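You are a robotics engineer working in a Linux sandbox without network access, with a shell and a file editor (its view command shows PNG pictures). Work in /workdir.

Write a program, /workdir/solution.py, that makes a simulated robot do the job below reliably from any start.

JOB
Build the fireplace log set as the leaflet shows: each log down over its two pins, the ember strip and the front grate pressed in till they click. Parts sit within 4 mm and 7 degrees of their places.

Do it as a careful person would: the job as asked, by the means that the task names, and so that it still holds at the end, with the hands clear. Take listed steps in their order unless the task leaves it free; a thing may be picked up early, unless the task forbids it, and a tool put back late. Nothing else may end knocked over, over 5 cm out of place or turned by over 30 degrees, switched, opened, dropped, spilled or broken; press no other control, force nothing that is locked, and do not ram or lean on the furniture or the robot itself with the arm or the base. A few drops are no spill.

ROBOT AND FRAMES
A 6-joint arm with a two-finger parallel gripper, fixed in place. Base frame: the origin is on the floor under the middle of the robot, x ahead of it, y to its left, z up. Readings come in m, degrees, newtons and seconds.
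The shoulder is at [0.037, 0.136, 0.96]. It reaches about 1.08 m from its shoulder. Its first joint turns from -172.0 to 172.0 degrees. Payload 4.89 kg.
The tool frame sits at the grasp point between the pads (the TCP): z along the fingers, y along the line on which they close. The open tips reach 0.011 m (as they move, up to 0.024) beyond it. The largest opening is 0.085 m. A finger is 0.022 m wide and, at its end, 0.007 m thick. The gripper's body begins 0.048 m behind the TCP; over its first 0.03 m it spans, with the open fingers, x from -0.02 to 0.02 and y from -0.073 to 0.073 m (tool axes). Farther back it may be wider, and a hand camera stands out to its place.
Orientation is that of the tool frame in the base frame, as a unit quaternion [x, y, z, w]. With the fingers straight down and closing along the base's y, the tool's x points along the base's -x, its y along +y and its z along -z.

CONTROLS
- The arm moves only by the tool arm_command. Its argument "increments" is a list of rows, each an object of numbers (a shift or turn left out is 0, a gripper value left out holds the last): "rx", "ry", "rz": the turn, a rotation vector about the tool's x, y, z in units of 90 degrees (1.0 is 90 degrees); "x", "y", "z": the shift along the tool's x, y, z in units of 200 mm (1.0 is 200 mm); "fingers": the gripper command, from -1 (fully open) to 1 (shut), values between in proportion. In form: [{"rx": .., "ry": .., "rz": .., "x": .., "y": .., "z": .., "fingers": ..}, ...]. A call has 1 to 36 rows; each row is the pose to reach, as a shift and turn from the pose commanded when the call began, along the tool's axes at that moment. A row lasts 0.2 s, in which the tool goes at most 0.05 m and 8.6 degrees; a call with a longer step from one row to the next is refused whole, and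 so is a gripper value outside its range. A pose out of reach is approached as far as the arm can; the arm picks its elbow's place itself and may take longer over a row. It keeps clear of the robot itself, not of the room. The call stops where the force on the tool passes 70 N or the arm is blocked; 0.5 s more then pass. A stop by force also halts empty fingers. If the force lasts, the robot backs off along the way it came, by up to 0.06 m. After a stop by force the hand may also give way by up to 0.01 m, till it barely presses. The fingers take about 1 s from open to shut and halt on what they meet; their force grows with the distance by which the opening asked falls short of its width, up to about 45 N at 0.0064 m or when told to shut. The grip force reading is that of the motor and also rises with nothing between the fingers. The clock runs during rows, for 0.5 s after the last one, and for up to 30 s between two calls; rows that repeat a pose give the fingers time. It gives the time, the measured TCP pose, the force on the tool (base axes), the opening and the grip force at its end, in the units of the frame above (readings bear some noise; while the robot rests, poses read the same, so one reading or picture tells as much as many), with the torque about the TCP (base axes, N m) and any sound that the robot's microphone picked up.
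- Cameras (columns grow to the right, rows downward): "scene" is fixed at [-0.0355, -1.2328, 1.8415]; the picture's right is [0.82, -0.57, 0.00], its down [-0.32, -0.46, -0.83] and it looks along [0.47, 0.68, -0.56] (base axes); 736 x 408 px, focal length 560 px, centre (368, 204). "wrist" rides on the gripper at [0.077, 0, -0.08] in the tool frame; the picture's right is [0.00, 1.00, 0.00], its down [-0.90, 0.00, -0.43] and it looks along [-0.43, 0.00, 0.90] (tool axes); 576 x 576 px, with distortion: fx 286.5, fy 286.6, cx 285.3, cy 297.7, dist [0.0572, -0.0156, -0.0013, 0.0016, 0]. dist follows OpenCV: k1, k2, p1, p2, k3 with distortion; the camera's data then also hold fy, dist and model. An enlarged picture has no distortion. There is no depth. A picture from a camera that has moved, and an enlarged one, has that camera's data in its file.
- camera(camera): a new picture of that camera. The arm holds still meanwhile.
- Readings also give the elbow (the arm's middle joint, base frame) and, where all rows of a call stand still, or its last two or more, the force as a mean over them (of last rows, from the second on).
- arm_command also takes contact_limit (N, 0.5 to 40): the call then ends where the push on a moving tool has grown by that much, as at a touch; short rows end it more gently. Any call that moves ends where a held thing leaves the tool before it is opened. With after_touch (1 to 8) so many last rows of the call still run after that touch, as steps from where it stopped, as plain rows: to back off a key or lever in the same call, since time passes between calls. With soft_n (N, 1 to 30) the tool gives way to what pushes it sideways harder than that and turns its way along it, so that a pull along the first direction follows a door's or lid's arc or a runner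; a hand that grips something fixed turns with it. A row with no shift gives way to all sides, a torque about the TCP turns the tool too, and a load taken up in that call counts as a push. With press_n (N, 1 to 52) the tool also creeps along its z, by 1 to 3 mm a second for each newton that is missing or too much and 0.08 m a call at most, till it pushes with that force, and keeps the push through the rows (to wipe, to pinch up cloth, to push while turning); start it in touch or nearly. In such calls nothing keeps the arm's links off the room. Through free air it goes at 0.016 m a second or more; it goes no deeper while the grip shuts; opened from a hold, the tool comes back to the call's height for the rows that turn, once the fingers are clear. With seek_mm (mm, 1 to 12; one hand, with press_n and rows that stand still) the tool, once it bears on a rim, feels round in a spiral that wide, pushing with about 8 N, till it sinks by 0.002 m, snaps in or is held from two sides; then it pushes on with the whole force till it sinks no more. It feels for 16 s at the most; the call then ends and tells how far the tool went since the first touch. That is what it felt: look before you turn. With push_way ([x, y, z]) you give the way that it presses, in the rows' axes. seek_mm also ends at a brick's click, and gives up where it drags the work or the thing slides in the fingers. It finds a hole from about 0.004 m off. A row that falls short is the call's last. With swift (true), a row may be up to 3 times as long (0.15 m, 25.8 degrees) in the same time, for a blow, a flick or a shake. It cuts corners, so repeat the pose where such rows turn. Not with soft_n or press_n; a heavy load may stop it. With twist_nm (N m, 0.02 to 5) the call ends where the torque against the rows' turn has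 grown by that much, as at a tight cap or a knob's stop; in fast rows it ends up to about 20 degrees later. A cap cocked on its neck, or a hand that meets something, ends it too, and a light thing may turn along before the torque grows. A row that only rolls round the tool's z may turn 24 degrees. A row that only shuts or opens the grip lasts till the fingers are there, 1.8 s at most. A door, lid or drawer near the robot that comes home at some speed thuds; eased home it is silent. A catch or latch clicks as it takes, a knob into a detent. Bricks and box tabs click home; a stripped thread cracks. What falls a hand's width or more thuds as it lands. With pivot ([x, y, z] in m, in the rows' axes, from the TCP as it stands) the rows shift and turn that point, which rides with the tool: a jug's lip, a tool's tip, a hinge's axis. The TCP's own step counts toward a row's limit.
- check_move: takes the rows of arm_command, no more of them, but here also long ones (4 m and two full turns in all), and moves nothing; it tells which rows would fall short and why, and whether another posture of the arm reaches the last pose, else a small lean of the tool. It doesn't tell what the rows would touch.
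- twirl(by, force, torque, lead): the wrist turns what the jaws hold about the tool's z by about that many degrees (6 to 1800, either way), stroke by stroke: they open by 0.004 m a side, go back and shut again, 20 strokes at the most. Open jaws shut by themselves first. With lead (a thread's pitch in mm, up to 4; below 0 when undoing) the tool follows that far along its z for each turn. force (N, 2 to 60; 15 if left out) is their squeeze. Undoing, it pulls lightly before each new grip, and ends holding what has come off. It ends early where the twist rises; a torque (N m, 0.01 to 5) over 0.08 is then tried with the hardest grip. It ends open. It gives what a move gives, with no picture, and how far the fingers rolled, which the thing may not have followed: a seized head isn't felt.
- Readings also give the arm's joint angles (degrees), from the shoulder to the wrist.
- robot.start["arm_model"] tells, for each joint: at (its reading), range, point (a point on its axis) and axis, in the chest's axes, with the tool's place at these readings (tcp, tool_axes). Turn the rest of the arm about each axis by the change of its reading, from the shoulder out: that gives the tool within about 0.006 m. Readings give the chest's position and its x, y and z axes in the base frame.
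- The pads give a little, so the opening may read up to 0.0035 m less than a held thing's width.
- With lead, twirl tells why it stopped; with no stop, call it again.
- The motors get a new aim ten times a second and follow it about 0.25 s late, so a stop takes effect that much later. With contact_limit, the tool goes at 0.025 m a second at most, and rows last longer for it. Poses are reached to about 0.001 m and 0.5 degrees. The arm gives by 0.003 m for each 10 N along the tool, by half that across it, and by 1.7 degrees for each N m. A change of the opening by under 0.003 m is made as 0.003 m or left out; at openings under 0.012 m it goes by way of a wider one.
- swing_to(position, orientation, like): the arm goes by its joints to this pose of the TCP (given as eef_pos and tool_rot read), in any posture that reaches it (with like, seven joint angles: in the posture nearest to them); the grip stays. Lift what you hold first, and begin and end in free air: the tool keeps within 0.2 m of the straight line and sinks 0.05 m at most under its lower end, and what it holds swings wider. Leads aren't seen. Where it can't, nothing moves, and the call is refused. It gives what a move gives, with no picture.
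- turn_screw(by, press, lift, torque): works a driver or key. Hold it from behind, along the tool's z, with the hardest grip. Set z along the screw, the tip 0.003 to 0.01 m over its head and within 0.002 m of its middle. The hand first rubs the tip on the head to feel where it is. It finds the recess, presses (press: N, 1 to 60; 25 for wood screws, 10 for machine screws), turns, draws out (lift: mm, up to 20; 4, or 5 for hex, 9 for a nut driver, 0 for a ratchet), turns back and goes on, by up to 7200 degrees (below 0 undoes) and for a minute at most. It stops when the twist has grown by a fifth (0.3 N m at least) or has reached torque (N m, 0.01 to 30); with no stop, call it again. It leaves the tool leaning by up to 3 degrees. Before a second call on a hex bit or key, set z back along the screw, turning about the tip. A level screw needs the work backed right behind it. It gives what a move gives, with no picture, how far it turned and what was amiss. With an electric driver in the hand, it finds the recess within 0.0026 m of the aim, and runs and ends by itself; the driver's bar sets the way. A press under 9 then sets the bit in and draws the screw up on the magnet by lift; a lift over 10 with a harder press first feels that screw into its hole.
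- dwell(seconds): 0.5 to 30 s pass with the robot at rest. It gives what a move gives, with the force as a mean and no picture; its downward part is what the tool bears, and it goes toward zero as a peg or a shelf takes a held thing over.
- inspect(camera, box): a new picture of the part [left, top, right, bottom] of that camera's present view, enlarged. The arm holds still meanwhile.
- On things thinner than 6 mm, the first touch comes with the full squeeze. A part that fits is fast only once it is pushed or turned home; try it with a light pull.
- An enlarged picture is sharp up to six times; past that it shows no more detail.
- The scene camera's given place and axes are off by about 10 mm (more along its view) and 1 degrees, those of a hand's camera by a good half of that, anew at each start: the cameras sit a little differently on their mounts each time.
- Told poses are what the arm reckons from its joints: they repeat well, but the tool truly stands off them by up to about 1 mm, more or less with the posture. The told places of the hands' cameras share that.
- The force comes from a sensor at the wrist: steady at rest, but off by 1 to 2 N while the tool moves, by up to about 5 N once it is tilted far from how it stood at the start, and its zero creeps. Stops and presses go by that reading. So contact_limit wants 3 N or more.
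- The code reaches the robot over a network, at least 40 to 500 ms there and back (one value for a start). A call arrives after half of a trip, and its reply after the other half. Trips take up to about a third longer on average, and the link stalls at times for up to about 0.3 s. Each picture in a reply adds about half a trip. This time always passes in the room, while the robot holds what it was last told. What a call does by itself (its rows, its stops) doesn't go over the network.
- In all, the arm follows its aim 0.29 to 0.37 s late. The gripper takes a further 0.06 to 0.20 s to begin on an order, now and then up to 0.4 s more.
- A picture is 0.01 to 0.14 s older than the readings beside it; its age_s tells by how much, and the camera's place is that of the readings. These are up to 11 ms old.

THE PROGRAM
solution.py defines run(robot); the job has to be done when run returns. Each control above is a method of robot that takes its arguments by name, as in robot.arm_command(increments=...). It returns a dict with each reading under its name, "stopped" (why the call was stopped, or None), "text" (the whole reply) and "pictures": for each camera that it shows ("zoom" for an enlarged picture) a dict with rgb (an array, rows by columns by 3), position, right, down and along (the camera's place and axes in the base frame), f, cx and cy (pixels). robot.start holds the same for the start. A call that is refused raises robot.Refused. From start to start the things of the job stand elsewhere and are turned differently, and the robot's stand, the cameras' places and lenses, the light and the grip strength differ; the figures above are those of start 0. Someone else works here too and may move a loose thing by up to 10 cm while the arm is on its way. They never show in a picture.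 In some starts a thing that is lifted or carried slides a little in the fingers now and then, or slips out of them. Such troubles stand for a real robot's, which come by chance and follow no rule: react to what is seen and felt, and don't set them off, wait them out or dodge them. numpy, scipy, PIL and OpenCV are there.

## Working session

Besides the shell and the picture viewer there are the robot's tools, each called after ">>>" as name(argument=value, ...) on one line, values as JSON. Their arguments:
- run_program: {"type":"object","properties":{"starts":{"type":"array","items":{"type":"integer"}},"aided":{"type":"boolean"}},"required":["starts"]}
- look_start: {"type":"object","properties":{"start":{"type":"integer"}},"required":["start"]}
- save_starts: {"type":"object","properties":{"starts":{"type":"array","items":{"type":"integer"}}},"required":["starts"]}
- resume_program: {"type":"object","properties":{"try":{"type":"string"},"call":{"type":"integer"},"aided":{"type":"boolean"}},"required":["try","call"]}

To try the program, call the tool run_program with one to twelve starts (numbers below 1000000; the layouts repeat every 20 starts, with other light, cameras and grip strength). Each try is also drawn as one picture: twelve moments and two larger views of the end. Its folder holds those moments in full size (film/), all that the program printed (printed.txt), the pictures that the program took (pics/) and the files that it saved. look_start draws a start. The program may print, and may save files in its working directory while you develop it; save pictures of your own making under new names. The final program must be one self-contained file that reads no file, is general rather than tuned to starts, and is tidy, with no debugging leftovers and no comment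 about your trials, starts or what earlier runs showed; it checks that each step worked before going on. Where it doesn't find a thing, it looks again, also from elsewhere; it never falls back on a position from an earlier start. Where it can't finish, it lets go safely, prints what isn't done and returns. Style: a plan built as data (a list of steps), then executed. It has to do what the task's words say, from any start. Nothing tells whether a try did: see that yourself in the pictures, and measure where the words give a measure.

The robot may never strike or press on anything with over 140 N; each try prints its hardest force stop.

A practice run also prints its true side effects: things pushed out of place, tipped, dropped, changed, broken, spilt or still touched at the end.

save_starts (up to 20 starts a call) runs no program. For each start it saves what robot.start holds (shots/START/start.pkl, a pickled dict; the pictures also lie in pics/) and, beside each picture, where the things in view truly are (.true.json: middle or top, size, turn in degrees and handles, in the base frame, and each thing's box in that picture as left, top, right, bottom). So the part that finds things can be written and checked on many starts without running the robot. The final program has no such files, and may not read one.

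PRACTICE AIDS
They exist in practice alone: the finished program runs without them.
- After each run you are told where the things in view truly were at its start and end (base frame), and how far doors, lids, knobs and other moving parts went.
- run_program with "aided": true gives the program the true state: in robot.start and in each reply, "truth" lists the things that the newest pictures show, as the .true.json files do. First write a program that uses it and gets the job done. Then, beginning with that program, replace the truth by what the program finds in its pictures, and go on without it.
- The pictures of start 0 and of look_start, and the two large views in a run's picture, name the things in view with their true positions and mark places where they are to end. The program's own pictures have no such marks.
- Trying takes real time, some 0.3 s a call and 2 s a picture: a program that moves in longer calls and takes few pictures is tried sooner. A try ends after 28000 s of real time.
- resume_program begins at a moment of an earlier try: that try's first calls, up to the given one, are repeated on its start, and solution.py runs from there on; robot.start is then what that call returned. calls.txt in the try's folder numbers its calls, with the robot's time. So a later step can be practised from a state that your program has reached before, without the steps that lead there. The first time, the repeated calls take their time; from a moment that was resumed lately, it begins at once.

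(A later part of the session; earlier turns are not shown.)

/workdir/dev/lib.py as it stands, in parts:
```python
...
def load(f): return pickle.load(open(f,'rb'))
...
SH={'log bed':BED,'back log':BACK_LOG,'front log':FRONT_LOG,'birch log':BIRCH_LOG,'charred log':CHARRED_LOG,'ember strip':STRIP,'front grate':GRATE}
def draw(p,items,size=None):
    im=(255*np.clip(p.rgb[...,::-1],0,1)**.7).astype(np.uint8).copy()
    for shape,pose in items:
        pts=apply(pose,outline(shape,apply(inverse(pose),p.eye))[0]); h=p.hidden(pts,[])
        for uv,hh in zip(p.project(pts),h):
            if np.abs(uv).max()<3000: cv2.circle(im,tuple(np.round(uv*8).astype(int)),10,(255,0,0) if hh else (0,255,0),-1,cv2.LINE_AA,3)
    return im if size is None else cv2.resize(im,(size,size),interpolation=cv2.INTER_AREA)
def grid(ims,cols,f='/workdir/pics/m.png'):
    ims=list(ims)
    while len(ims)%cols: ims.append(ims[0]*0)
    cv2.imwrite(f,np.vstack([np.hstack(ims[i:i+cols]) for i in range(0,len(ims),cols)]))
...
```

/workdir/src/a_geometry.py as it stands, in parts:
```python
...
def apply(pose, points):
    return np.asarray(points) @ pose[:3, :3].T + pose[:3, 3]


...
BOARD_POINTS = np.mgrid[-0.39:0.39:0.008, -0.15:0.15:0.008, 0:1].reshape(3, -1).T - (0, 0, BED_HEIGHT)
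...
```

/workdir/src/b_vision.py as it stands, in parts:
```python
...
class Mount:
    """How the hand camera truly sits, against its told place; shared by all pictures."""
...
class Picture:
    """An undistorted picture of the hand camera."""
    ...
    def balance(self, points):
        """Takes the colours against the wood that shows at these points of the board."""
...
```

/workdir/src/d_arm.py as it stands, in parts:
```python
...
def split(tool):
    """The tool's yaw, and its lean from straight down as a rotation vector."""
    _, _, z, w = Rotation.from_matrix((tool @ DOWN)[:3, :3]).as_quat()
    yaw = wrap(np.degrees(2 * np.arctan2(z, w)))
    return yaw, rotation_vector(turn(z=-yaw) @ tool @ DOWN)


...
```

```bash
cd /workdir; f(){ sed -E 's/ +/ /g; s/; the commanded pose.*//' | cut -c1-170; }; echo 65; grep -A42 -m1 "examine front grate" runs/014_start65/dev.txt | grep -v -E "survey| bed " | f; echo 73; grep -v -E "survey| bed " runs/014_start73/dev.txt | head -22 | f; echo 72; grep -v -E "survey| bed " runs/014_start72/dev.txt | head -14 | f
```

```text
65
244 435s examine front grate 1.41 [342.9 15.9 -10.9] h90.4 p-0.0 r98.0 | err [-0.6 0.1 -1. ] 0.2 tilt 98
247 442s last front grate 1.75 [342.9 15.7 -11. ] h90.6 p-0.0 r98.0 | err [-0.7 -0. -1. ] 0.4 tilt 98
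253 454s held front grate 1.77 [343. 15.7 18.3] h90.3 p0.0 r98.0 slid [-0. -0.3 0.1] [0. 0. 0.1] w6.0 | err [ 0.2 -0.1 -1.7] 0.2 tilt 98
253 454s lay front grate 0.00 [280. -30. -11.] h45.0 p-0.0 r98.0 
273 488s examine front grate 1.45 [280.2 -30.9 -11. ] h45.1 p-0.0 r98.0 | err [-0.8 -0.1 -1. ] -0.0 tilt 98
276 497s last front grate 1.59 [279.6 -29.9 -11. ] h45.1 p-0.0 r98.0 | err [ 0.2 0.6 -1. ] -0.0 tilt 98
282 510s held front grate 1.55 [279.9 -29.7 19.2] h45.2 p0.1 r97.9 slid [ 0.6 -0. -1. ] [ 0. -0. -0.2] w6.0 | err [ 0.4 0.3 -1.8] 0.1 tilt 98
282 510s lay front grate 0.00 [280. -45. -12.2] h135.0 p0.0 r-0.0 
302 545s examine front grate 1.63 [279.5 -45.6 -12.1] h135.1 p0.0 r-0.0 | err [-0.4 1. -2.1] -0.0 tilt 0
305 550s last front grate 1.84 [279.4 -45.6 -12.1] h135.1 p0.0 r-0.0 | err [-0.4 1.1 -2.1] -0.0 tilt 0
311 562s held front grate 1.68 [280. -47. 16.9] h135.2 p-2.1 r0.0 slid [-0.8 0. -0.9] [-0. -2.2 0. ] w6.5 | err [-1.2 -0.1 -3.1] 0.0 tilt 0
315 570s held front grate 1.11 [ 1.5 -63.1 20.9] h0.2 p6.8 r0.1 slid [ 1.8 -0.4 6.9] [0. 7. 0.1] w6.5 | err [-1. -2.5 3.9] -0.0 tilt 2
317 left 16.9 F [ 1.2 -0.2 -0.9] T [ 4.3 22.9 4. ] [ -0.1 -62.1 15.8] h0.4 p0.6 r-0.0
317 left 15.4 F [ 1.2 -0.2 -0.9] T [ 4.3 22.9 4. ] [ -0.1 -62.1 15.8] h0.4 p0.6 r-0.0
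320 576s held front grate 1.09 [ 1.5 -62.4 22.2] h0.1 p6.5 r-0.0 slid [ 1.5 -0.1 6.3] [-0. 6.1 0.1] w6.5 | err [-1.2 -5.4 12.2] -0.0 tilt 0
320 576s lay front grate 0.00 [ 0. -105. -5.2] h0.0 p3.3 r0.0 
339 606s examine front grate 1.54 [ -4.7 -104.3 -12.2] h0.3 p-0.0 r0.0 | err [-0.3 1.2 -2.1] 0.2 tilt 0
342 612s last front grate 1.85 [ -4.3 -103.8 -12.2] h0.4 p-0.0 r0.0 | err [ 0.2 0.8 -2.1] 0.2 tilt 0
348 623s held front grate 1.66 [ -5.2 -104.6 15. ] h0.4 p0.3 r0.0 slid [-0.5 -0.1 -2.3] [0. 0.2 0. ] w6.5 | err [-0.5 0.6 -3.8] 0.2 tilt 0
350 625s held front grate 1.30 [ 2.2 -63.8 23.6] h-0.1 p5.5 r0.3 slid [ 2. -0.4 9.7] [0. 5.5 0.1] w6.5 | err [-0.7 -2.7 5.7] -0.2 tilt 0
350 625s lay front grate 0.00 [ 0. -105. -12.3] h-0.0 p-0.0 r0.0 
369 654s examine front grate 1.53 [ -1.4 -104.6 -12.2] h0.1 p-0.0 r0.0 | err [-0.5 0.9 -2.1] -0.1 tilt 0
372 660s last front grate 1.84 [ -1.1 -103.9 -12.2] h0.1 p-0.0 r0.0 | err [ 0.2 0.7 -2.1] -0.1 tilt 0
378 671s held front grate 1.62 [ -2.2 -104.8 15. ] h-0.0 p0.4 r0.0 slid [-0.5 -0.1 -2.1] [0. 0.2 0.1] w6.5 | err [-0.7 0.6 -3.8] -0.2 tilt 0
380 673s held front grate 1.24 [ 1.4 -63. 22.1] h0.1 p5.8 r0.0 slid [ 1.9 -0.4 9. ] [0. 5.4 0.1] w6.5 | err [-0.8 -3.1 5.2] -0.1 tilt 0
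380 673s lay front grate 0.00 [ 0. -105. -12.3] h-0.0 p-0.0 r0.0 
399 702s examine front grate 1.55 [ -1.4 -102.8 -12.3] h1.1 p-0.0 r0.0 | err [-0.7 1. -2.1] -0.0 tilt 0
402 708s last front grate 1.83 [ -1.2 -101.9 -12.3] h1.1 p-0.0 r0.0 | err [ 0.1 0.8 -2.1] -0.0 tilt 0
408 719s held front grate 1.69 [ -2.1 -102.9 16. ] h1.1 p0.3 r-0.1 slid [-0.2 0.1 -2.4] [-0. 0.2 0. ] w6.5 | err [ 0.2 0.5 -3.8] -0.0 tilt 0
73
27 61s examine ember strip 1.79 [ -25.5 -124.9 -9.9] h12.2 p0.0 r90.0 | err [-0.7 -1.8 -0.6] 0.4 tilt 90
30 68s last ember strip 1.85 [ -26. -124.3 -9.9] h12.1 p0.0 r90.0 | err [-0.1 -1.3 -0.6] 0.3 tilt 90
36 81s held ember strip 1.16 [ -24.5 -123.9 23.3] h12.2 p5.7 r90.2 slid [ 1.5 5.6 -1. ] [-0. -0.1 -5.6] w23.6 | err [-1.7 -2.8 4.7] 0.4 tilt 97
36 81s lay ember strip 0.00 [ -20. -120. -10.] h-0.0 p0.0 r90.0 
55 122s examine ember strip 1.79 [ -21.2 -114.5 -9.9] h0.1 p0.0 r90.0 | err [-1.3 -0.3 -0.5] 0.3 tilt 90
58 129s last ember strip 1.83 [ -20.7 -113.6 -9.9] h0.1 p0.0 r90.0 | err [-0.4 -0.7 -0.5] 0.3 tilt 90
64 142s held ember strip 1.31 [ -16.9 -113.3 25.3] h0.1 p4.5 r90.1 slid [ 4.5 7.4 -1.1] [-0. -0.1 -4.5] w23.6 | err [-1. -4.5 6.7] 0.2 tilt 98
64 142s lay ember strip 0.00 [ -20. -120. -10.] h-0.0 p0.0 r90.0 
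83 184s examine ember strip 1.79 [ -23. -117.1 -9.9] h-0.4 p0.0 r90.0 | err [-1. -1.4 -0.6] -0.2 tilt 90
86 191s last ember strip 1.84 [ -23.1 -116.4 -9.9] h-0.5 p0.0 r90.0 | err [-0.3 -1.3 -0.6] -0.3 tilt 90
92 205s held ember strip 0.82 [ -22.7 -116.9 19.7] h-0.6 p4.1 r90.1 slid [ 0.3 1.9 -0.6] [-0. -0.1 -4.3] w23.2 | err [ -0.8 -86.7 2. ] -0.4 tilt 98
92 205s lay ember strip 0.00 [ -20. -120. -10.] h-0.0 p0.0 r90.0 
112 248s examine ember strip 1.81 [-105.6 -116.7 -9.9] h-0.1 p0.0 r90.0 | err [-0.2 -0.9 -0.6] 0.1 tilt 90
115 257s last ember strip 1.83 [-105.2 -115.8 -9.9] h-0.1 p0.0 r90.0 | err [ 0.7 -1.2 -0.6] 0.0 tilt 90
121 270s held ember strip 1.13 [-105.3 -115.8 22.6] h0.1 p5.2 r90.1 slid [ 0.9 4.9 -1. ] [-0. -0. -5.1] w23.6 | err [-2.4 -1.2 4.9] 0.2 tilt 97
121 270s lay ember strip 0.00 [-100. -120. -9.9] h-0.0 p0.0 r90.0 
 call 125 278.9 ['stopped in row 8: the force on the tool passed its limit at 70 N (the readings are from after the stop)
140 311s examine ember strip 1.80 [-100.8 -115.6 -9.9] h-0.7 p0.0 r90.0 | err [-0.1 -0.7 -0.5] -0.5 tilt 90
143 320s last ember strip 1.84 [-100.4 -114.9 -9.9] h-0.8 p0.0 r90.0 | err [ 0.7 -1. -0.5] -0.6 tilt 90
149 333s held ember strip 1.14 [-100.1 -114.9 29.1] h-0.9 p6.1 r90.0 slid [ 0.6 8.8 -1.2] [-0. -0.2 -6.1] w26.0 | err [-2.3 -1.3 8.4] -0.7 tilt 90
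149 333s lay ember strip 0.00 [-100. -120. -9.9] h-0.0 p0.0 r90.0 
168 374s examine ember strip 1.79 [ -97.3 -119. -9.9] h0.4 p0.0 r90.0 | err [-1.3 -1.3 -0.6] -0.4 tilt 90
72
27 60s examine ember strip 1.78 [ -8.1 -102.4 -10.1] h0.8 p-0.0 r90.0 | err [-0.8 -0.8 -0.5] -0.5 tilt 90
30 68s last ember strip 1.83 [ -7.9 -102.3 -10.1] h0.8 p-0.0 r90.0 | err [-0.6 -1.1 -0.5] -0.5 tilt 90
36 81s held ember strip 1.10 [ -8.9 -101.3 20.9] h1.0 p3.2 r90.3 slid [ 0.2 3.8 -0.5] [-0. 0. -3.2] w22.0 | err [-1.8 -0.1 4.5] 0.7 tilt 102
36 81s lay ember strip 0.00 [ -20. -120. -10.] h-0.0 p-0.0 r90.0 
>> ember strip: it slipped out of the fingers
56 124s examine ember strip 1.79 [ -18.9 -114.9 -10. ] h-0.4 p-0.0 r90.0 | err [-0.8 -0.6 -0.4] 0.3 tilt 90
59 131s last ember strip 1.82 [ -18.6 -114.4 -10. ] h-0.4 p-0.0 r90.0 | err [-0.3 -0.9 -0.4] 0.3 tilt 90
65 145s held ember strip 1.09 [ -18.7 -114.6 19.9] h-0.3 p2.4 r90.0 slid [ 0.2 2.5 -0.2] [-0. 0. -2.3] w22.7 | err [-2.4 -0.8 2.5] 0.3 tilt 101
65 145s lay ember strip 0.00 [ -20. -120. -10.] h-0.0 p-0.0 r90.0 
>> ember strip: it slipped out of the fingers
86 189s examine ember strip 1.79 [ -19.6 -113.6 -10. ] h-1.1 p-0.0 r90.0 | err [-0.5 -0.8 -0.4] -0.4 tilt 90
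89 196s last ember strip 1.84 [ -19.3 -113.5 -10. ] h-1.1 p-0.0 r90.0 | err [-0.4 -1.1 -0.4] -0.4 tilt 90
95 210s held ember strip 1.25 [ -17.9 -113.6 19.4] h-1.2 p3.0 r90.0 slid [ 1.9 2.5 -0.4] [-0. 0. -3.] w22.3 | err [-2.4 -2.5 2. ] -0.5 tilt 102
95 210s lay ember strip 0.00 [ -20. -120. -10.] h-0.0 p-0.0 r90.0 
```

```bash
cd /workdir && f(){ sed -E 's/ +/ /g; s/; the commanded pose.*//' | cut -c1-170; }; echo 60; grep -A7 -m1 "examine birch" runs/014_start60/dev.txt | f; echo 63; grep -A22 -m1 "examine birch" runs/014_start63/dev.txt | grep -v " bed "| f; echo 62; grep -A18 -m1 "examine front grate" runs/014_start62/dev.txt | f; echo 66;  grep -E " bed |seated" runs/014_start66/dev.txt | f; tail -1 runs/014_start66/dev.txt
```

```text
60
181 333s examine birch log 1.41 [215. 30.1 -5.7] h90.0 p0.0 r0.1 | err [ 0.2 -0.2 0.1] 0.4 tilt 0
184 339s last birch log 0.07 [215. 30.1 -5.7] h90.0 p0.0 r0.1 | err [ 81.2 -36.2 0.1] 1.4 tilt 0
>> birch log: it was moved
193 353s bed log bed 0.57 [-0.1 0.2 0. ] h-0.0 p-0.0 r-0.0 
193 survey charred 263,-35 r0 ; front g 355,0 r-0 ; birch l 177,-49 r-4
199 361s examine birch log 1.40 [176. -49.4 -5.7] h89.0 p0.0 r0.0 | err [ 0.2 -0.6 0.1] 0.4 tilt 0
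>> birch log: there is no way to grip it
205 374s bed log bed 0.58 [ 0.4 0.4 -0. ] h0.0 p0.0 r0.0 
63
181 348s examine birch log 1.46 [214.9 29.8 -5.8] h90.0 p0.0 r0.2 | err [-0.6 -0.8 -0.2] -0.5 tilt 0
184 355s last birch log 0.30 [214.1 29.7 -5.8] h89.9 p0.0 r0.2 | err [68.3 24. -0.2] -0.5 tilt 0
>> birch log: it was moved
193 survey charred 286,-30 r-3 ; front g 355,0 r-0 ; birch l 235,-41 r-4
199 378s examine birch log 1.44 [234.4 -41. -5.8] h90.1 p0.0 r0.4 | err [-1. -0.6 -0.2] -0.3 tilt 0
202 385s last birch log 1.40 [234.2 -41.2 -5.9] h90.1 p0.0 r0.4 | err [-1.3 -0.4 -0.2] -0.3 tilt 0
>> birch log: the fingers met something
216 survey charred 287,-30 r-3 ; front g 355,0 r-0 ; birch l 235,-41 r-4
222 420s examine birch log 1.45 [234.4 -41.1 -5.8] h90.1 p0.0 r-0.2 | err [-1.1 -0.7 -0.2] -0.4 tilt 0
225 427s last birch log 1.41 [234.2 -41.1 -5.8] h90.1 p0.0 r-0.2 | err [-1.2 -0.5 -0.2] -0.3 tilt 0
>> birch log: the fingers met something
239 survey charred 287,-30 r-3 ; front g 355,1 r-0 ; birch l 235,-40 r-4
245 462s examine birch log 1.43 [234.2 -41.1 -5.7] h90.1 p0.0 r-0.2 | err [-1.1 -0.5 -0.1] -0.3 tilt 0
248 469s last birch log 1.40 [234.3 -41.3 -5.7] h90.1 p0.0 r-0.2 | err [-1.4 -0.5 -0.1] -0.3 tilt 0
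254 481s held birch log 1.10 [233.8 -40.3 22.9] h90.1 p-0.5 r-1.1 slid [ 0.9 0.3 -1.3] [-0.9 -0.5 -0. ] w32.8 | err [-0.4 -1.1 -1.5] -0.4 tilt 0
258 487s held birch log 0.89 [-81.4 12.4 79.1] h52.8 p-0.8 r0.5 slid [ 0.7 0.1 -0.9] [ 0.3 -0.6 -0. ] w32.8 | err [ 0.6 -1.1 -2.4] 0.4 tilt 1
260 left -0.8 F [-1.1 0.2 -0.7] T [ 1.1 -15.1 2. ] [-81.8 12.6 53.2] h52.8 p-0.2 r0.1
267 505s seated birch log 0.78 [-82.2 11.3 53.8] h52.7 p0.1 r-0.2 | err [-0.6 -1.4 -0.7] 0.3 tilt 0
62
247 482s examine front grate 1.50 [355.1 -1.8 -12.3] h90.0 p0.0 r0.0 | err [ 0.7 1.2 -0.3] 0.5 tilt 0
250 487s last front grate 1.87 [355.3 -1.7 -12.3] h90.0 p0.0 r0.0 | err [ 0.7 1. -0.3] 0.5 tilt 0
256 500s held front grate 1.61 [354.9 -2.2 17. ] h90.0 p-2.1 r0.0 slid [-0.5 -0.1 -1.4] [-0. -2.2 0. ] w6.4 | err [-0.5 1.4 -1. ] 0.5 tilt 0
260 508s held front grate 0.74 [ 2. -62. 17.] h-0.0 p5.8 r0.2 slid [1.7 0.1 3.5] [-0. 5.7 -0. ] w6.4 | err [ 0.2 -1.4 1.8] 0.5 tilt 2
260 508s bed log bed 0.71 [-0.4 -0.3 0. ] h-0.0 p-0.0 r-0.0 
262 left 14.5 F [ 0.8 -0. 1.7] T [ 7.5 11.7 -1. ] [ 0.8 -61.6 11.5] h-0.0 p0.4 r0.4
263 left 14.5 F [0.4 0.1 0.5] T [ 6.9 -2.3 -3. ] [ 0.8 -61.6 11.5] h-0.0 p0.4 r0.4
263 left 13.0 F [0.4 0.1 0.5] T [ 6.9 -2.3 -3. ] [ 0.8 -61.6 11.5] h-0.0 p0.4 r0.4
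266 516s held front grate 0.69 [ 0.7 -62.7 16.8] h-0.0 p2.5 r-0.0 slid [0.6 0.1 3. ] [-0. 2.7 -0. ] w6.4 | err [ 0.4 -3.1 6.7] -0.6 tilt 1
266 516s bed log bed 0.40 [-0.8 0.4 -0. ] h-0.0 p-0.0 r-0.0 
268 left 18.9 F [ 0.1 -0.5 1. ] T [ 6.5 11.7 -5. ] [ 0.8 -62.5 16. ] h-0.0 p0.3 r0.0
268 left 17.4 F [ 0.1 -0.5 1. ] T [ 6.5 11.7 -5. ] [ 0.8 -62.5 16. ] h-0.0 p0.3 r0.0
271 523s held front grate 0.80 [ 0.5 -61.7 17.2] h-0.1 p8.5 r-0.1 slid [-0. 0. 1.1] [-0. 8.2 -0. ] w6.4 | err [ 0.6 -5.7 8.9] -0.7 tilt 0
271 523s bed log bed 0.70 [-0.7 -0.2 0. ] h-0.1 p-0.0 r-0.0 
271 523s lay front grate 0.00 [ -0. -105. -12.2] h-0.0 p0.0 r-0.0 
284 547s bed log bed 0.48 [-0.3 0.8 -0. ] h-0.1 p-0.0 r-0.0 
284 survey front g -1,-106 r0
290 555s examine front grate 1.40 [ -2.1 -105.6 -12.2] h0.7 p0.0 r-0.0 | err [-0.6 0.6 -0.3] 0.2 tilt 0
293 562s last front grate 1.78 [ -1.9 -105.3 -12.2] h0.8 p0.0 r-0.0 | err [-0.3 0.4 -0.3] 0.2 tilt 0
66
21 37s bed log bed 0.68 [ 0.1 0.4 -0. ] h-0.0 p-0.0 r0.0 
40 73s bed log bed 0.93 [ 0.3 0.2 -0. ] h0.1 p-0.0 r-0.0 
62 109s bed log bed 0.91 [ 0.4 0. -0. ] h-0.0 p0.0 r0.0 
62 109s seated ember strip 0.75 [ 0.5 10.1 0.3] h-0.0 p-0.0 r0.5 | err [ 0. 1. -0.8] 0.1 tilt 0
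67 116s bed log bed 0.61 [ 0.1 0.7 -0. ] h-0.0 p-0.0 r0.0 
86 152s bed log bed 0.90 [0.3 0.8 0. ] h0.1 p0.0 r-0.0 
98 182s bed log bed 0.93 [ 0.2 0.2 -0. ] h0.0 p0.0 r0.0 
98 182s seated back log 0.70 [10.3 48.7 20. ] h0.2 p0.4 r0.5 | err [ 0.3 0.9 -0. ] 0.3 tilt 0
103 188s bed log bed 0.63 [ 0.2 0.6 -0. ] h-0.0 p-0.0 r0.0 
123 228s bed log bed 0.92 [ 0.3 -0.4 -0. ] h0.1 p0.0 r0.0 
134 253s bed log bed 0.92 [-0.1 0. -0. ] h-0.1 p-0.0 r0.0 
134 253s seated front log 0.77 [-73.9 -24. 19.8] h-0.1 p0.2 r-0.0 | err [ 0.4 0.5 -0.3] 0.0 tilt 0
139 260s bed log bed 0.61 [ 0.1 0.7 -0. ] h0.1 p0.0 r-0.0 
158 293s bed log bed 0.70 [-0.6 -0.2 -0. ] h0.1 p0.0 r-0.0 
169 317s bed log bed 0.88 [ 0.9 -0.3 -0. ] h0.0 p0.0 r0.0 
169 317s seated front log 0.82 [ 76.3 -24.3 19.8] h0.1 p0.1 r0.3 | err [ 0.1 0.3 -0.3] 0.2 tilt 0
174 324s bed log bed 0.56 [ 0.1 0.3 -0. ] h-0.0 p-0.0 r0.0 
193 357s bed log bed 0.97 [0.7 0.1 0. ] h0.0 p0.0 r0.0 
202 373s bed log bed 0.98 [0.4 0.4 0. ] h0.0 p0.0 r0.0 
202 373s seated birch log 0.85 [-82.9 11.8 54.1] h52.5 p0.1 r-0.3 | err [ 0.4 0.3 -0. ] -0.4 tilt 0
207 380s bed log bed 0.55 [ 0.4 0.5 -0. ] h0.1 p0.0 r0.0 
226 409s bed log bed 0.96 [ 0.2 -0.1 0. ] h-0.0 p-0.0 r0.0 
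235 425s bed log bed 1.00 [0.4 0.3 0. ] h-0.1 p-0.0 r-0.0 
235 425s seated charred log 0.92 [57.4 12.1 54. ] h64.0 p-0.1 r-0.1 | err [ 0.2 1. -0.1] 0.1 tilt 0
240 432s bed log bed 0.58 [ 0.4 0.6 -0. ] h-0.0 p-0.0 r0.0 
259 462s bed log bed 0.81 [-0.2 0.1 -0. ] h0.1 p0.0 r-0.0 
265 470s bed log bed 0.80 [-0.1 0.4 -0. ] h0.3 p0.0 r-0.0 
278 493s bed log bed 0.57 [ 0.2 0.6 -0. ] h-0.0 p-0.0 r0.0 
295 519s bed log bed 0.80 [-0.2 0.5 -0. ] h0.2 p0.0 r-0.0 
301 527s bed log bed 0.84 [-0.2 0.7 -0. ] h0.3 p0.0 r-0.0 
314 549s bed log bed 0.59 [ 0.7 0.5 -0. ] h-0.0 p-0.0 r0.0 
331 575s bed log bed 0.78 [-0.1 0.4 -0. ] h0.0 p0.0 r-0.0 
337 585s bed log bed 0.77 [-0.1 0.5 -0. ] h0.2 p0.0 r-0.0 
350 607s bed log bed 0.60 [ 0.1 0.7 -0. ] h-0.0 p-0.0 r0.0 
367 633s bed log bed 0.84 [ 0.2 -0.4 0. ] h-0.3 p-0.0 r0.0 
387 667s bed log bed 0.69 [-0.1 0.3 -0. ] h-0.0 p-0.0 r0.0 
387 667s seated front grate 0.68 [ 0.3 -63.4 0.4] h-0.0 p-0.1 r-0.8 | err [-0.2 0.6 0.9] 0.1 tilt 0
cpu 48
```

```bash
cd /workdir/dev && cat >> lib.py <<'E'
def rec(f):
    d=load(f); m=Mount(); m.error=d['error']; m.wood=d['wood']
    d['P']=[]
    for r in d['pictures']:
        p=Picture(r,r['eef'],r['grip'],m); p.raw=r; p.balance(apply(d['bed'],BOARD_POINTS)); d['P'].append(p)
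    d['built']=[(SH[n],p) for n,p in d['built']]; d['loose']=[(SH[n],p) for n,p in d['loose']]
    if 'name' in d: d['shape']=SH[d['name']]
    return d
E
cat > show.py <<'E'
from lib import *
cols,size=int(sys.argv[1]),int(sys.argv[2]); ims=[]
for a in sys.argv[3:]:
    run,s,n,*k=a.split(':')
    f=sorted(glob.glob(f'../runs/{run}_start{s}/{n}*.pkl'))[-1]; d=rec(f)
    for i in (map(int,k[0]) if k else range(len(d['P']))):
        im=draw(d['P'][i],[(d['shape'],d['pose'])] if 'shape' in d else d['loose'],size); cv2.putText(im,s+' '+f.split('/')[-1][:-4],(3,14),0,.5,(0,255,255),1); ims.append(im)
grid(ims,cols)
E
ls ../runs/014_start60/*examine* ../runs/014_start63/*last* ../runs/014_start62/*seated* | xargs -n1 basename | tr '\n' ' '
```

```text
027_examine.pkl 075_examine.pkl 110_examine.pkl 146_examine.pkl 181_examine.pkl 199_examine.pkl 211_examine.pkl 223_examine.pkl 235_examine.pkl 247_examine.pkl 259_examine.pkl 271_examine.pkl 283_examine.pkl 295_examine.pkl 307_examine.pkl 319_examine.pkl 063_seated.pkl 098_seated.pkl 134_seated.pkl 170_seated.pkl 203_seated.pkl 236_seated.pkl 538_seated.pkl 030_last.pkl 078_last.pkl 114_last.pkl 149_last.pkl 184_last.pkl 202_last.pkl 225_last.pkl 248_last.pkl 281_last.pkl 314_last.pkl 352_last.pkl 392_last.pkl 428_last.pkl 464_last.pkl 506_last.pkl 542_last.pkl 584_last.pkl 625_last.pkl 661_last.pkl 697_last.pkl 733_last.pkl 
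```

```bash
cd /workdir && ls && cat build.sh && wc -l src/*.py && cat src/a_geometry.py src/b_vision.py
```

```text
build.sh
dev
pics
runs
shots
solution.py
src
start0
#!/bin/bash
cd /workdir; out=solution.py; : > $out
for f in src/[a-f]_*.py; do python3 -c "import sys;print(open('$f').read().strip('\n')+'\n\n')" >> $out; done
python3 -c "s=open('$out').read().rstrip('\n')+'\n';open('$out','w').write(s)"
for x in "$@"; do cat dev/$x.py >> $out; done
python3 -m pyflakes $out 2>/dev/null; python3 -c "import ast;ast.parse(open('$out').read())"; wc -l $out
  247 src/a_geometry.py
  207 src/b_vision.py
  167 src/c_search.py
  111 src/d_arm.py
  180 src/e_plan.py
  320 src/f_job.py
 1232 total
"""Builds the fireplace log set: ember strip, five logs and front grate on the log bed.

The hand camera is calibrated on the bed, and every part is found by fitting its shape to
pictures. The job is the list PLAN; each step looks, acts, checks and tries again if needed.
Poses are 4 x 4 matrices in metres and angles are in degrees. Shapes are written in mm. A part's
x runs along its length and its z points up when it is built in. The bed's frame lies in the
middle of its top, with y toward the back.
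"""
import itertools
from dataclasses import dataclass
from functools import lru_cache

import cv2
import numpy as np
from scipy.optimize import least_squares
from scipy.spatial import ConvexHull, cKDTree
from scipy.spatial.distance import cdist
from scipy.spatial.transform import Rotation

MM = 0.001


# ---------------------------------------------------------------- poses and solids

def shift(x=0.0, y=0.0, z=0.0):
    pose = np.eye(4)
    pose[:3, 3] = x, y, z
    return pose


def turn(x=0.0, y=0.0, z=0.0):
    """A pure turn, given as a rotation vector."""
    pose = np.eye(4)
    pose[:3, :3] = cv2.Rodrigues(np.radians([x, y, z]))[0]
    return pose


def inverse(pose):
    return np.linalg.inv(pose)


def apply(pose, points):
    return np.asarray(points) @ pose[:3, :3].T + pose[:3, 3]


def unit(vectors):
    return vectors / np.maximum(np.linalg.norm(vectors, axis=-1, keepdims=True), 1e-12)


def rotation_vector(pose):
    return Rotation.from_matrix(pose[:3, :3]).as_rotvec(degrees=True)


def wrap(angle, period=360.0):
    return (angle + period / 2) % period - period / 2


def heading(pose):
    return np.degrees(np.arctan2(pose[1, 0], pose[0, 0]))


def pitch(pose):
    return np.degrees(np.arcsin(np.clip(-pose[2, 0], -1, 1)))


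def roll(pose):
    return np.degrees(np.arctan2(pose[2, 1], pose[2, 2]))


def level(pose):
    """The pose without its pitch and roll."""
    return shift(*pose[:3, 3]) @ turn(z=heading(pose))


def distance(a, b):
    return np.linalg.norm(a[:3, 3] - b[:3, 3])


class Solid:
    """The convex hull of some corners, given in mm."""

    def __init__(self, corners):
        self.corners = np.asarray(corners, float) * MM
        hull = ConvexHull(self.corners)
        self.planes, face = np.unique(hull.equations.round(6), axis=0, return_inverse=True)
        face = face.ravel()
        self.triangles = self.corners[hull.simplices]
        self.edges = np.array([(*np.delete(hull.simplices[i], k), face[i], face[j])
                               for i, row in enumerate(hull.neighbors) for k, j in enumerate(row)
                               if i < j and face[i] != face[j]])

    def gap(self, points):
        """How far outside each point is, at the least; below zero inside."""
        return (points @ self.planes[:, :3].T + self.planes[:, 3]).max(axis=1)

    def entry(self, eye, rays):
        """Where each ray from the eye enters, in units of its length; infinite if it misses."""
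        slope = rays @ self.planes[:, :3].T
        slope[np.abs(slope) < 1e-12] = 1e-12
        crossing = -(self.planes[:, :3] @ eye + self.planes[:, 3]) / slope
        near = np.where(slope < 0, crossing, -np.inf).max(axis=1)
        far = np.where(slope > 0, crossing, np.inf).min(axis=1)
        return np.where((near < far) & (near > 0), near, np.inf)

    def rim(self, eye):
        """The edges that bound the solid as seen from the eye, as pairs of corners."""
        facing = self.planes[:, :3] @ eye + self.planes[:, 3] > 0
        return self.corners[self.edges[facing[self.edges[:, 2]] != facing[self.edges[:, 3]], :2]]


def box(xs, ys, zs):
    return Solid(list(itertools.product(xs, ys, zs)))


def around(middle, half):
    return middle - half, middle + half


def ring(radius, count):
    angles = (np.arange(count) + 0.5) * 2 * np.pi / count
    return radius * np.stack([np.cos(angles), np.sin(angles)], axis=1)


def skin(solids, spacing=4 * MM):
    """Points all over the surfaces of the solids."""
    points = []
    for a, b, c in np.concatenate([solid.triangles for solid in solids]):
        count = int(max(np.linalg.norm(b - a), np.linalg.norm(c - a)) / spacing * 2) + 2
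        u, v = np.mgrid[0:1:count * 1j, 0:1:count * 1j].reshape(2, -1, 1)
        points.append((a + u * (b - a) + v * (c - a))[(u + v <= 1.0001).ravel()])
    points = np.concatenate(points)
    return points[np.unique(np.round(points / spacing), axis=0, return_index=True)[1]]


# ---------------------------------------------------------------- the parts

class Shape:
    """A kind of part: its solids, its size, its colour and the ways in which it can lie.

    colour holds the ranges of its tone, warmth and greenness, taken against the wood of the board.
    Let go with a roll under tipping, it settles more upright; rolls are those at which it rests.
    marks are the outlines of its slots or holes, and lumps are solids with no definite outline.
    """

    def __init__(self, solids, size, colour, tipping=90, rolls=(0,), marks=(), holes=(), lumps=()):
        self.solids, self.bulk = solids, [*solids, *lumps]
        self.length, self.width, self.height = np.array(size) * MM
        self.colour, self.tipping, self.rolls = colour, tipping, rolls
        self.marks = [np.array(mark) * MM for mark in marks]
        self.holes = np.array(holes) * MM
        self.corners = np.concatenate([solid.corners for solid in solids])
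        self.skin = skin(self.bulk)

    def lowest(self, pose):
        return apply(pose, self.corners)[:, 2].min()

    def set_on(self, pose, ground):
        return shift(z=ground - self.lowest(pose)) @ pose


ORANGE = (-1.8, 0.3), (0.42, 3.0), (-1, 0.12)
BROWN = (-1.4, -0.12), (-0.07, 0.4), (-1, -0.015)
WHITE = (0.08, 1.0), (-0.7, -0.16), (-1, 0.09)
LIGHT_GREY = (-0.55, 0.15), (-0.7, -0.16), (-1, 0.09)
GREY = (-1.8, -0.05), (-0.7, -0.16), (-1, 0.09)
BLACK = (-2.4, -0.55), (-0.7, -0.1), (-1, 0.09)

HOLE_RADIUS = 4.3
PINS = [(-110, -24, 60), (-40, -24, 33), (40, -24, 60), (110, -24, 33), (-55, 48, 60), (75, 48, 60)]
POST_PITCH = 29.75
BED_HEIGHT = 20 * MM
SLOT_DEPTH = 9 * MM
CLICK_TRAVEL = 1 * MM
BOARD_SIZE = np.array([0.8, 0.31])
BOARD_THICKNESS = 9 * MM
BOARD_POINTS = np.mgrid[-0.39:0.39:0.008, -0.15:0.15:0.008, 0:1].reshape(3, -1).T - (0, 0, BED_HEIGHT)


def log_shape(length, width, height, spacing, colour):
    limit = np.arcsin(height / width)
    side = [(width / 2 * np.cos(a), width / 2 * np.sin(a)) for a in np.linspace(-limit, limit, 6)]
    solid = Solid([(x, way * y, z) for x in around(0, length / 2) for way in (-1, 1) for y, z in side])
    holes = [(x, 0, height / 2) for x in around(0, spacing / 2)]
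    marks = [np.c_[ring(HOLE_RADIUS, 12), np.zeros(12)] + hole for hole in holes]
    return Shape([solid], (length, width, height), colour, marks=marks, holes=holes)


def bed_shape():
    solids = [box(around(0, 147), around(0, 75), (-10, 0)), box(around(0, 150), around(0, 78), (-20, -10))]
    solids += [Solid([(x + u, y + v, z) for u, v in ring(3.7, 6) for z in (0, top)]) for x, y, top in PINS]
    slots = [[(-x, y - half, 0), (x, y - half, 0), (x, y + half, 0), (-x, y + half, 0)]
             for x, y, half in ((110.5, 10, 10.5), (125.5, -63, 8.5))]
    return Shape(solids, (300, 156, 20), GREY, marks=slots)


def strip_shape():
    bar, lumps = box(around(0, 110), around(0, 10), around(0, 10)), box(around(0, 108), around(0, 7), (10, 16))
    return Shape([bar], (220, 20, 20), ORANGE, tipping=40, lumps=[lumps])


def grate_shape():
    solids = [box(around(0, 125), around(0, 7.9), around(0, 7.75)), box(around(0, 125), around(0, 3), (28.25, 32.75))]
    for x in np.arange(-4, 5) * POST_PITCH:
        solids.append(box(around(x, 3), around(0, 2.75), (7.75, 28.25)))
        solids.append(Solid([(x + u * size, v * size, z) for u, v in ring(1, 6)
                             for size, z in ((3, 32.75), (3.5, 35.5), (1, 43))]))
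    return Shape(solids, (250, 16, 15.5), BLACK, tipping=13, rolls=(0, 98, -98))


BED = bed_shape()
STRIP = strip_shape()
GRATE = grate_shape()
BACK_LOG = log_shape(250, 48, 40, 130, BROWN)
FRONT_LOG = log_shape(124, 45, 40, 70, LIGHT_GREY)
BIRCH_LOG = log_shape(135, 33, 28, 90.6, WHITE)
CHARRED_LOG = log_shape(120, 31, 27, 80.1, BLACK)


# ---------------------------------------------------------------- the hand

DOWN = turn(y=180)
FULL_OPENING = 0.085
FINGER_HALF_WIDTH = 11 * MM
CAMERA_AXES = turn(y=-25.46) @ turn(z=90)
CAMERA_PLACE = shift(0.077, 0, -0.08)


def tip_reach(opening):
    """How far the fingertips stand out beyond the TCP."""
    link = 0.0571
    return 0.024 - link + np.sqrt(link ** 2 - (opening / 2 - 0.005) ** 2)


@lru_cache(maxsize=None)
def hand_solids(opening_mm):
    """The fingers, their links, the gripper's body and the camera, in the tool frame."""
    pad, tip = opening_mm / 2, tip_reach(opening_mm * MM) / MM
    finger = [(11, pad, tip), (11, pad + 7, tip), (11, pad, tip - 37), (11, pad + 13, tip - 37)]
    knuckle = [(14, pad + 5, tip - 36), (14, pad + 13, tip - 36), (20, pad + 31, tip - 46),
               (20, pad + 31, tip - 57), (20, 66, -85), (20, 8, -85), (20, 8, -60)]
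    solids = [Solid([(front * x, side * y, z) for x, y, z in corners for front in (-1, 1)])
              for corners in (finger, knuckle) for side in (-1, 1)]
    solids.append(Solid([(x, y, z) for x, y in ring(41, 12) for z in (-240, -95)]
                        + [(x, y, -56) for x in (-16, 16) for y in (-22, 22)]))
    return solids, solids + [box((38, 100), (-20, 20), (-125, -76)), box((-60, -36), (-20, 20), (-125, -80))]


# ---------------------------------------------------------------- pictures

def plateau(values, low, high, soft):
    return np.clip(0.5 + np.minimum(values - low, high - values) / (2 * soft), 0, 1)


def colour_terms(colour):
    """Log brightness, warmth and greenness."""
    red, green, blue = np.moveaxis(np.log(colour + 0.02), -1, 0)
    return (red + green + blue) / 3, red - blue, green - (red + blue) / 2


def likeness(shape, colour):
    """From 0 to 1, how well colours taken against the wood suit this kind of part."""
    return np.prod([plateau(term, *span, soft)
                    for term, span, soft in zip(colour_terms(colour), shape.colour, (0.12, 0.07, 0.03))], axis=0)


def sample(image, pixels):
    flat = pixels.reshape(-1, 2).astype(np.float32)
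    padded = np.resize(flat, (len(flat) // 1024 + 1, 1024, 2))
    values = cv2.remap(image, padded[..., 0], padded[..., 1], cv2.INTER_LINEAR, borderMode=cv2.BORDER_REPLICATE)
    return values.reshape(-1, *image.shape[2:])[:len(flat)].reshape(*pixels.shape[:-1], *image.shape[2:])


class Mount:
    """How the hand camera truly sits, against its told place; shared by all pictures."""

    def __init__(self):
        self.error = np.eye(4)
        self.wood = np.array([0.75, 0.62, 0.46], np.float32)


class Picture:
    """An undistorted picture of the hand camera."""

    def __init__(self, data, position, opening, mount):
        axes = np.eye(4)
        axes[:3, :3] = Rotation.from_matrix(np.array([data["right"], data["down"], data["along"]]).T).as_matrix()
        self.tool = shift(*position) @ axes @ inverse(CAMERA_AXES)
        self.told = self.tool @ CAMERA_PLACE @ CAMERA_AXES
        self.mount = mount
        self.focal = data["f"]
        self.centre = np.array([data["cx"], data["cy"]]) - 0.5
        self.hand = hand_solids(round(opening / MM))[0]
        self.rgb = cv2.GaussianBlur(np.asarray(data["rgb"], np.float32) / 255, (0, 0), 0.8)
        self.size = np.array(self.rgb.shape[1::-1])
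        self.colour, self.likenesses = self.rgb / mount.wood, {}

    @property
    def pose(self):
        return self.told @ self.mount.error

    @property
    def eye(self):
        return self.pose[:3, 3]

    def project(self, points):
        seen = apply(inverse(self.pose), points)
        return seen[..., :2] / np.maximum(seen[..., 2:], 1e-3) * self.focal + self.centre

    def within(self, pixels, border=1):
        return ((pixels > border) & (pixels < self.size - 1 - border)).all(axis=-1)

    def balance(self, points):
        """Takes the colours against the wood that shows at these points of the board."""
        pixels = self.project(points)
        colours = sample(self.rgb, pixels[self.within(pixels)])
        tone, warmth, green = colour_terms(colours)
        woody = (warmth > 0.2) & (warmth < 0.75) & (green > -0.005) & (green < 0.13) & (tone > -1.0)
        if woody.sum() > 40:
            bright = woody & (tone >= np.percentile(tone[woody], 30))
            self.mount.wood = np.median(colours[bright], axis=0)
            self.colour, self.likenesses = self.rgb / self.mount.wood, {}

    def likeness(self, shape):
        if shape not in self.likenesses:
            self.likenesses[shape] = likeness(shape, self.colour).astype(np.float32)
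        return self.likenesses[shape]

    def mask(self, solids, pose, grow=0):
        """The pixels that these solids cover."""
        image = np.zeros(self.rgb.shape[:2], np.uint8)
        for solid in solids:
            pixels = np.clip(self.project(apply(pose, solid.corners)), -2e4, 2e4)
            cv2.fillConvexPoly(image, cv2.convexHull(np.round(pixels * 8).astype(np.int32)), 1, shift=3)
        if grow:
            image = cv2.dilate(image, np.ones((2 * grow + 1, 2 * grow + 1), np.uint8))
        return image.astype(bool)

    def covered(self, others):
        """The pixels that the hand and the other bodies cover."""
        masks = [self.mask(shape.bulk, pose, 2) for shape, pose in others]
        return np.any([self.mask(self.hand, self.tool, 2), *masks], axis=0)

    def hidden(self, points, others):
        """Which points lie outside the picture, or behind the hand or one of the other bodies."""
        hidden = ~self.within(self.project(points))
        for solids, pose in [(self.hand, self.tool), *((shape.bulk, at) for shape, at in others)]:
            back = inverse(pose)
            eye = apply(back, self.eye)
            rays = apply(back, points) - eye
            for solid in solids:
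                hidden |= solid.entry(eye, rays) < 0.995
        return hidden


# ---------------------------------------------------------------- fitting shapes to pictures

def spread(segments, spacing):
    """Evenly spaced points on line segments, with the stretch that each stands for."""
    points, stretches = [], []
    for a, b in segments:
        count = max(1, round(np.linalg.norm(b - a) / spacing))
        points.append(a + (np.arange(count)[:, None] + 0.5) / count * (b - a))
        stretches.append(np.tile((b - a) / count, (count, 1)))
    return np.concatenate(points), np.concatenate(stretches)


def outline(shape, eye):
    """Points on the shape's silhouette and marks: place, stretch, outward way, and which are marks."""
    def samples(segments, middle):
        points, stretches = spread(segments, 6 * MM)
        outward = unit(np.cross(stretches, points - eye))
        outward *= np.sign(((points - middle) * outward).sum(axis=1, keepdims=True))
        return np.stack([points, stretches, outward])

    rims = np.concatenate([samples(solid.rim(eye), solid.corners.mean(axis=0)) for solid in shape.solids], axis=1)
    beside = rims[0] + 0.6 * MM * rims[2] - eye
    rims = rims[:, np.all([np.isinf(solid.entry(eye, beside)) for solid in shape.solids], axis=0)]
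    marks = [samples(zip(mark, np.roll(mark, 1, axis=0)), mark.mean(axis=0))
             for mark in shape.marks if unit(eye - mark.mean(axis=0))[2] > 0.25]
    points, stretches, outward = np.concatenate([rims, *marks], axis=1)
    return points, stretches, outward, np.arange(len(points)) >= rims.shape[1]


def find_edges(shape, pose, picture, others, span):
    """Looks across the outline, up to span either way, for the part's edges in the picture.

    Gives the outline's points, the planes through the camera in which their edges lie, and weights.
    """
    points, stretches, outward, marked = outline(shape, apply(inverse(pose), picture.eye))
    places, stretches, outward = apply(pose, points), stretches @ pose[:3, :3].T, outward @ pose[:3, :3].T
    seen = ~picture.hidden(places, [*others, (shape, pose)] if shape is BED else others)
    for way in (-1, 1):
        seen &= ~picture.hidden(places + way * (span / 2 + MM) * outward, [])
    points, places, stretches, outward, marked = (a[seen] for a in (points, places, stretches, outward, marked))
    step = span / 8
    across = np.arange(-12, 13) * step
    probes = (places[:, None, None] + across[:, None, None] * outward[:, None, None]
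              + np.linspace(-0.4, 0.4, 5)[:, None] * stretches[:, None, None])
    profile = sample(picture.colour, picture.project(probes)).mean(axis=2)
    change = profile[:, 4:-2] - profile[:, 2:-4]
    contrast = np.sqrt(change.mean(axis=2) ** 2 + 4 * (change[..., 0] - change[..., 2]) ** 2)
    contrast /= profile.mean(axis=(1, 2))[:, None] + 0.15
    like = likeness(shape, profile)
    inner, outer = (like[:, :-6] + like[:, 1:-5]) / 2, (like[:, 6:] + like[:, 5:-1]) / 2
    trust = np.where(marked[:, None], np.where(change.mean(axis=2) > 0, 1.0, 0.3), 0.25 + 0.75 * inner * (1 - 0.7 * outer))
    merit = trust * contrast / (contrast + 0.15) * np.exp(-0.5 * (across[3:-3] / span) ** 2)
    peaks = (contrast[:, 1:-1] >= contrast[:, :-2]) & (contrast[:, 1:-1] >= contrast[:, 2:])
    best = np.argmax(merit[:, 1:-1] * peaks, axis=1) + 1
    rows = np.arange(len(points))
    before, peak, after = (contrast[rows, best + k] for k in (-1, 0, 1))
    offset = across[best + 3] + step * np.clip(0.5 * (after - before) / np.maximum(2 * peak - before - after, 1e-6), -1, 1)
    planes = unit(np.cross(stretches, places + offset[:, None] * outward - picture.eye)) @ picture.pose[:3, :3]
    weights = merit[rows, best] * peaks[rows, best - 1] * np.sqrt(np.linalg.norm(stretches, axis=1) / (6 * MM))
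    return points, planes, weights * np.where(marked & bool(len(shape.holes)), 3.0, 1.0)


def nudged(pose, change):
    """The pose after a shift (mm) and a turn (degrees) along its own level axes."""
    frame = level(pose)
    return frame @ shift(*change[:3] * MM) @ turn(*change[3:6]) @ inverse(frame) @ pose


def fit(shape, start, pictures, others, slack, spans=(6, 4, 2.5, 1.5), calibrate=False):
    """Fits the pose to the edges in the pictures; slack says how freely each of its terms may go.

    Gives the pose and the share of the outline that lies on an edge. With calibrate, the camera's
    mount is fitted as well.
    """
    mount, first_error = pictures[0].mount, pictures[0].mount.error
    slack = np.array([*slack, *((10, 10, 10, 1, 1, 1) if calibrate else ())], float)
    change, support = np.zeros(len(slack)), 0.0

    def error_for(terms):
        return first_error @ shift(*terms[6:9] * MM) @ turn(*terms[9:]) if calibrate else first_error

    for span in spans:
        found = [find_edges(shape, nudged(start, change), picture, others, span * MM) for picture in pictures]
        weights = np.concatenate([edges[2] for edges in found])
        if len(weights) < 10:
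            return start, 0.0

        def misses(terms):
            pose, error = nudged(start, terms), error_for(terms)
            return np.concatenate([(apply(inverse(picture.told @ error) @ pose, points) * planes).sum(axis=1)
                                   for picture, (points, planes, _) in zip(pictures, found)]) / MM

        for width in (span, span / 2, span / 3):
            pull = weights / np.sqrt(1 + (misses(change) / width) ** 2) ** 2
            change = least_squares(lambda terms: np.r_[misses(terms) * pull, terms / slack], change, method="lm").x
        mount.error = error_for(change)
        support = np.mean((np.abs(misses(change)) < 1.0) * np.minimum(weights / 0.3, 1))
    return nudged(start, change), support
```

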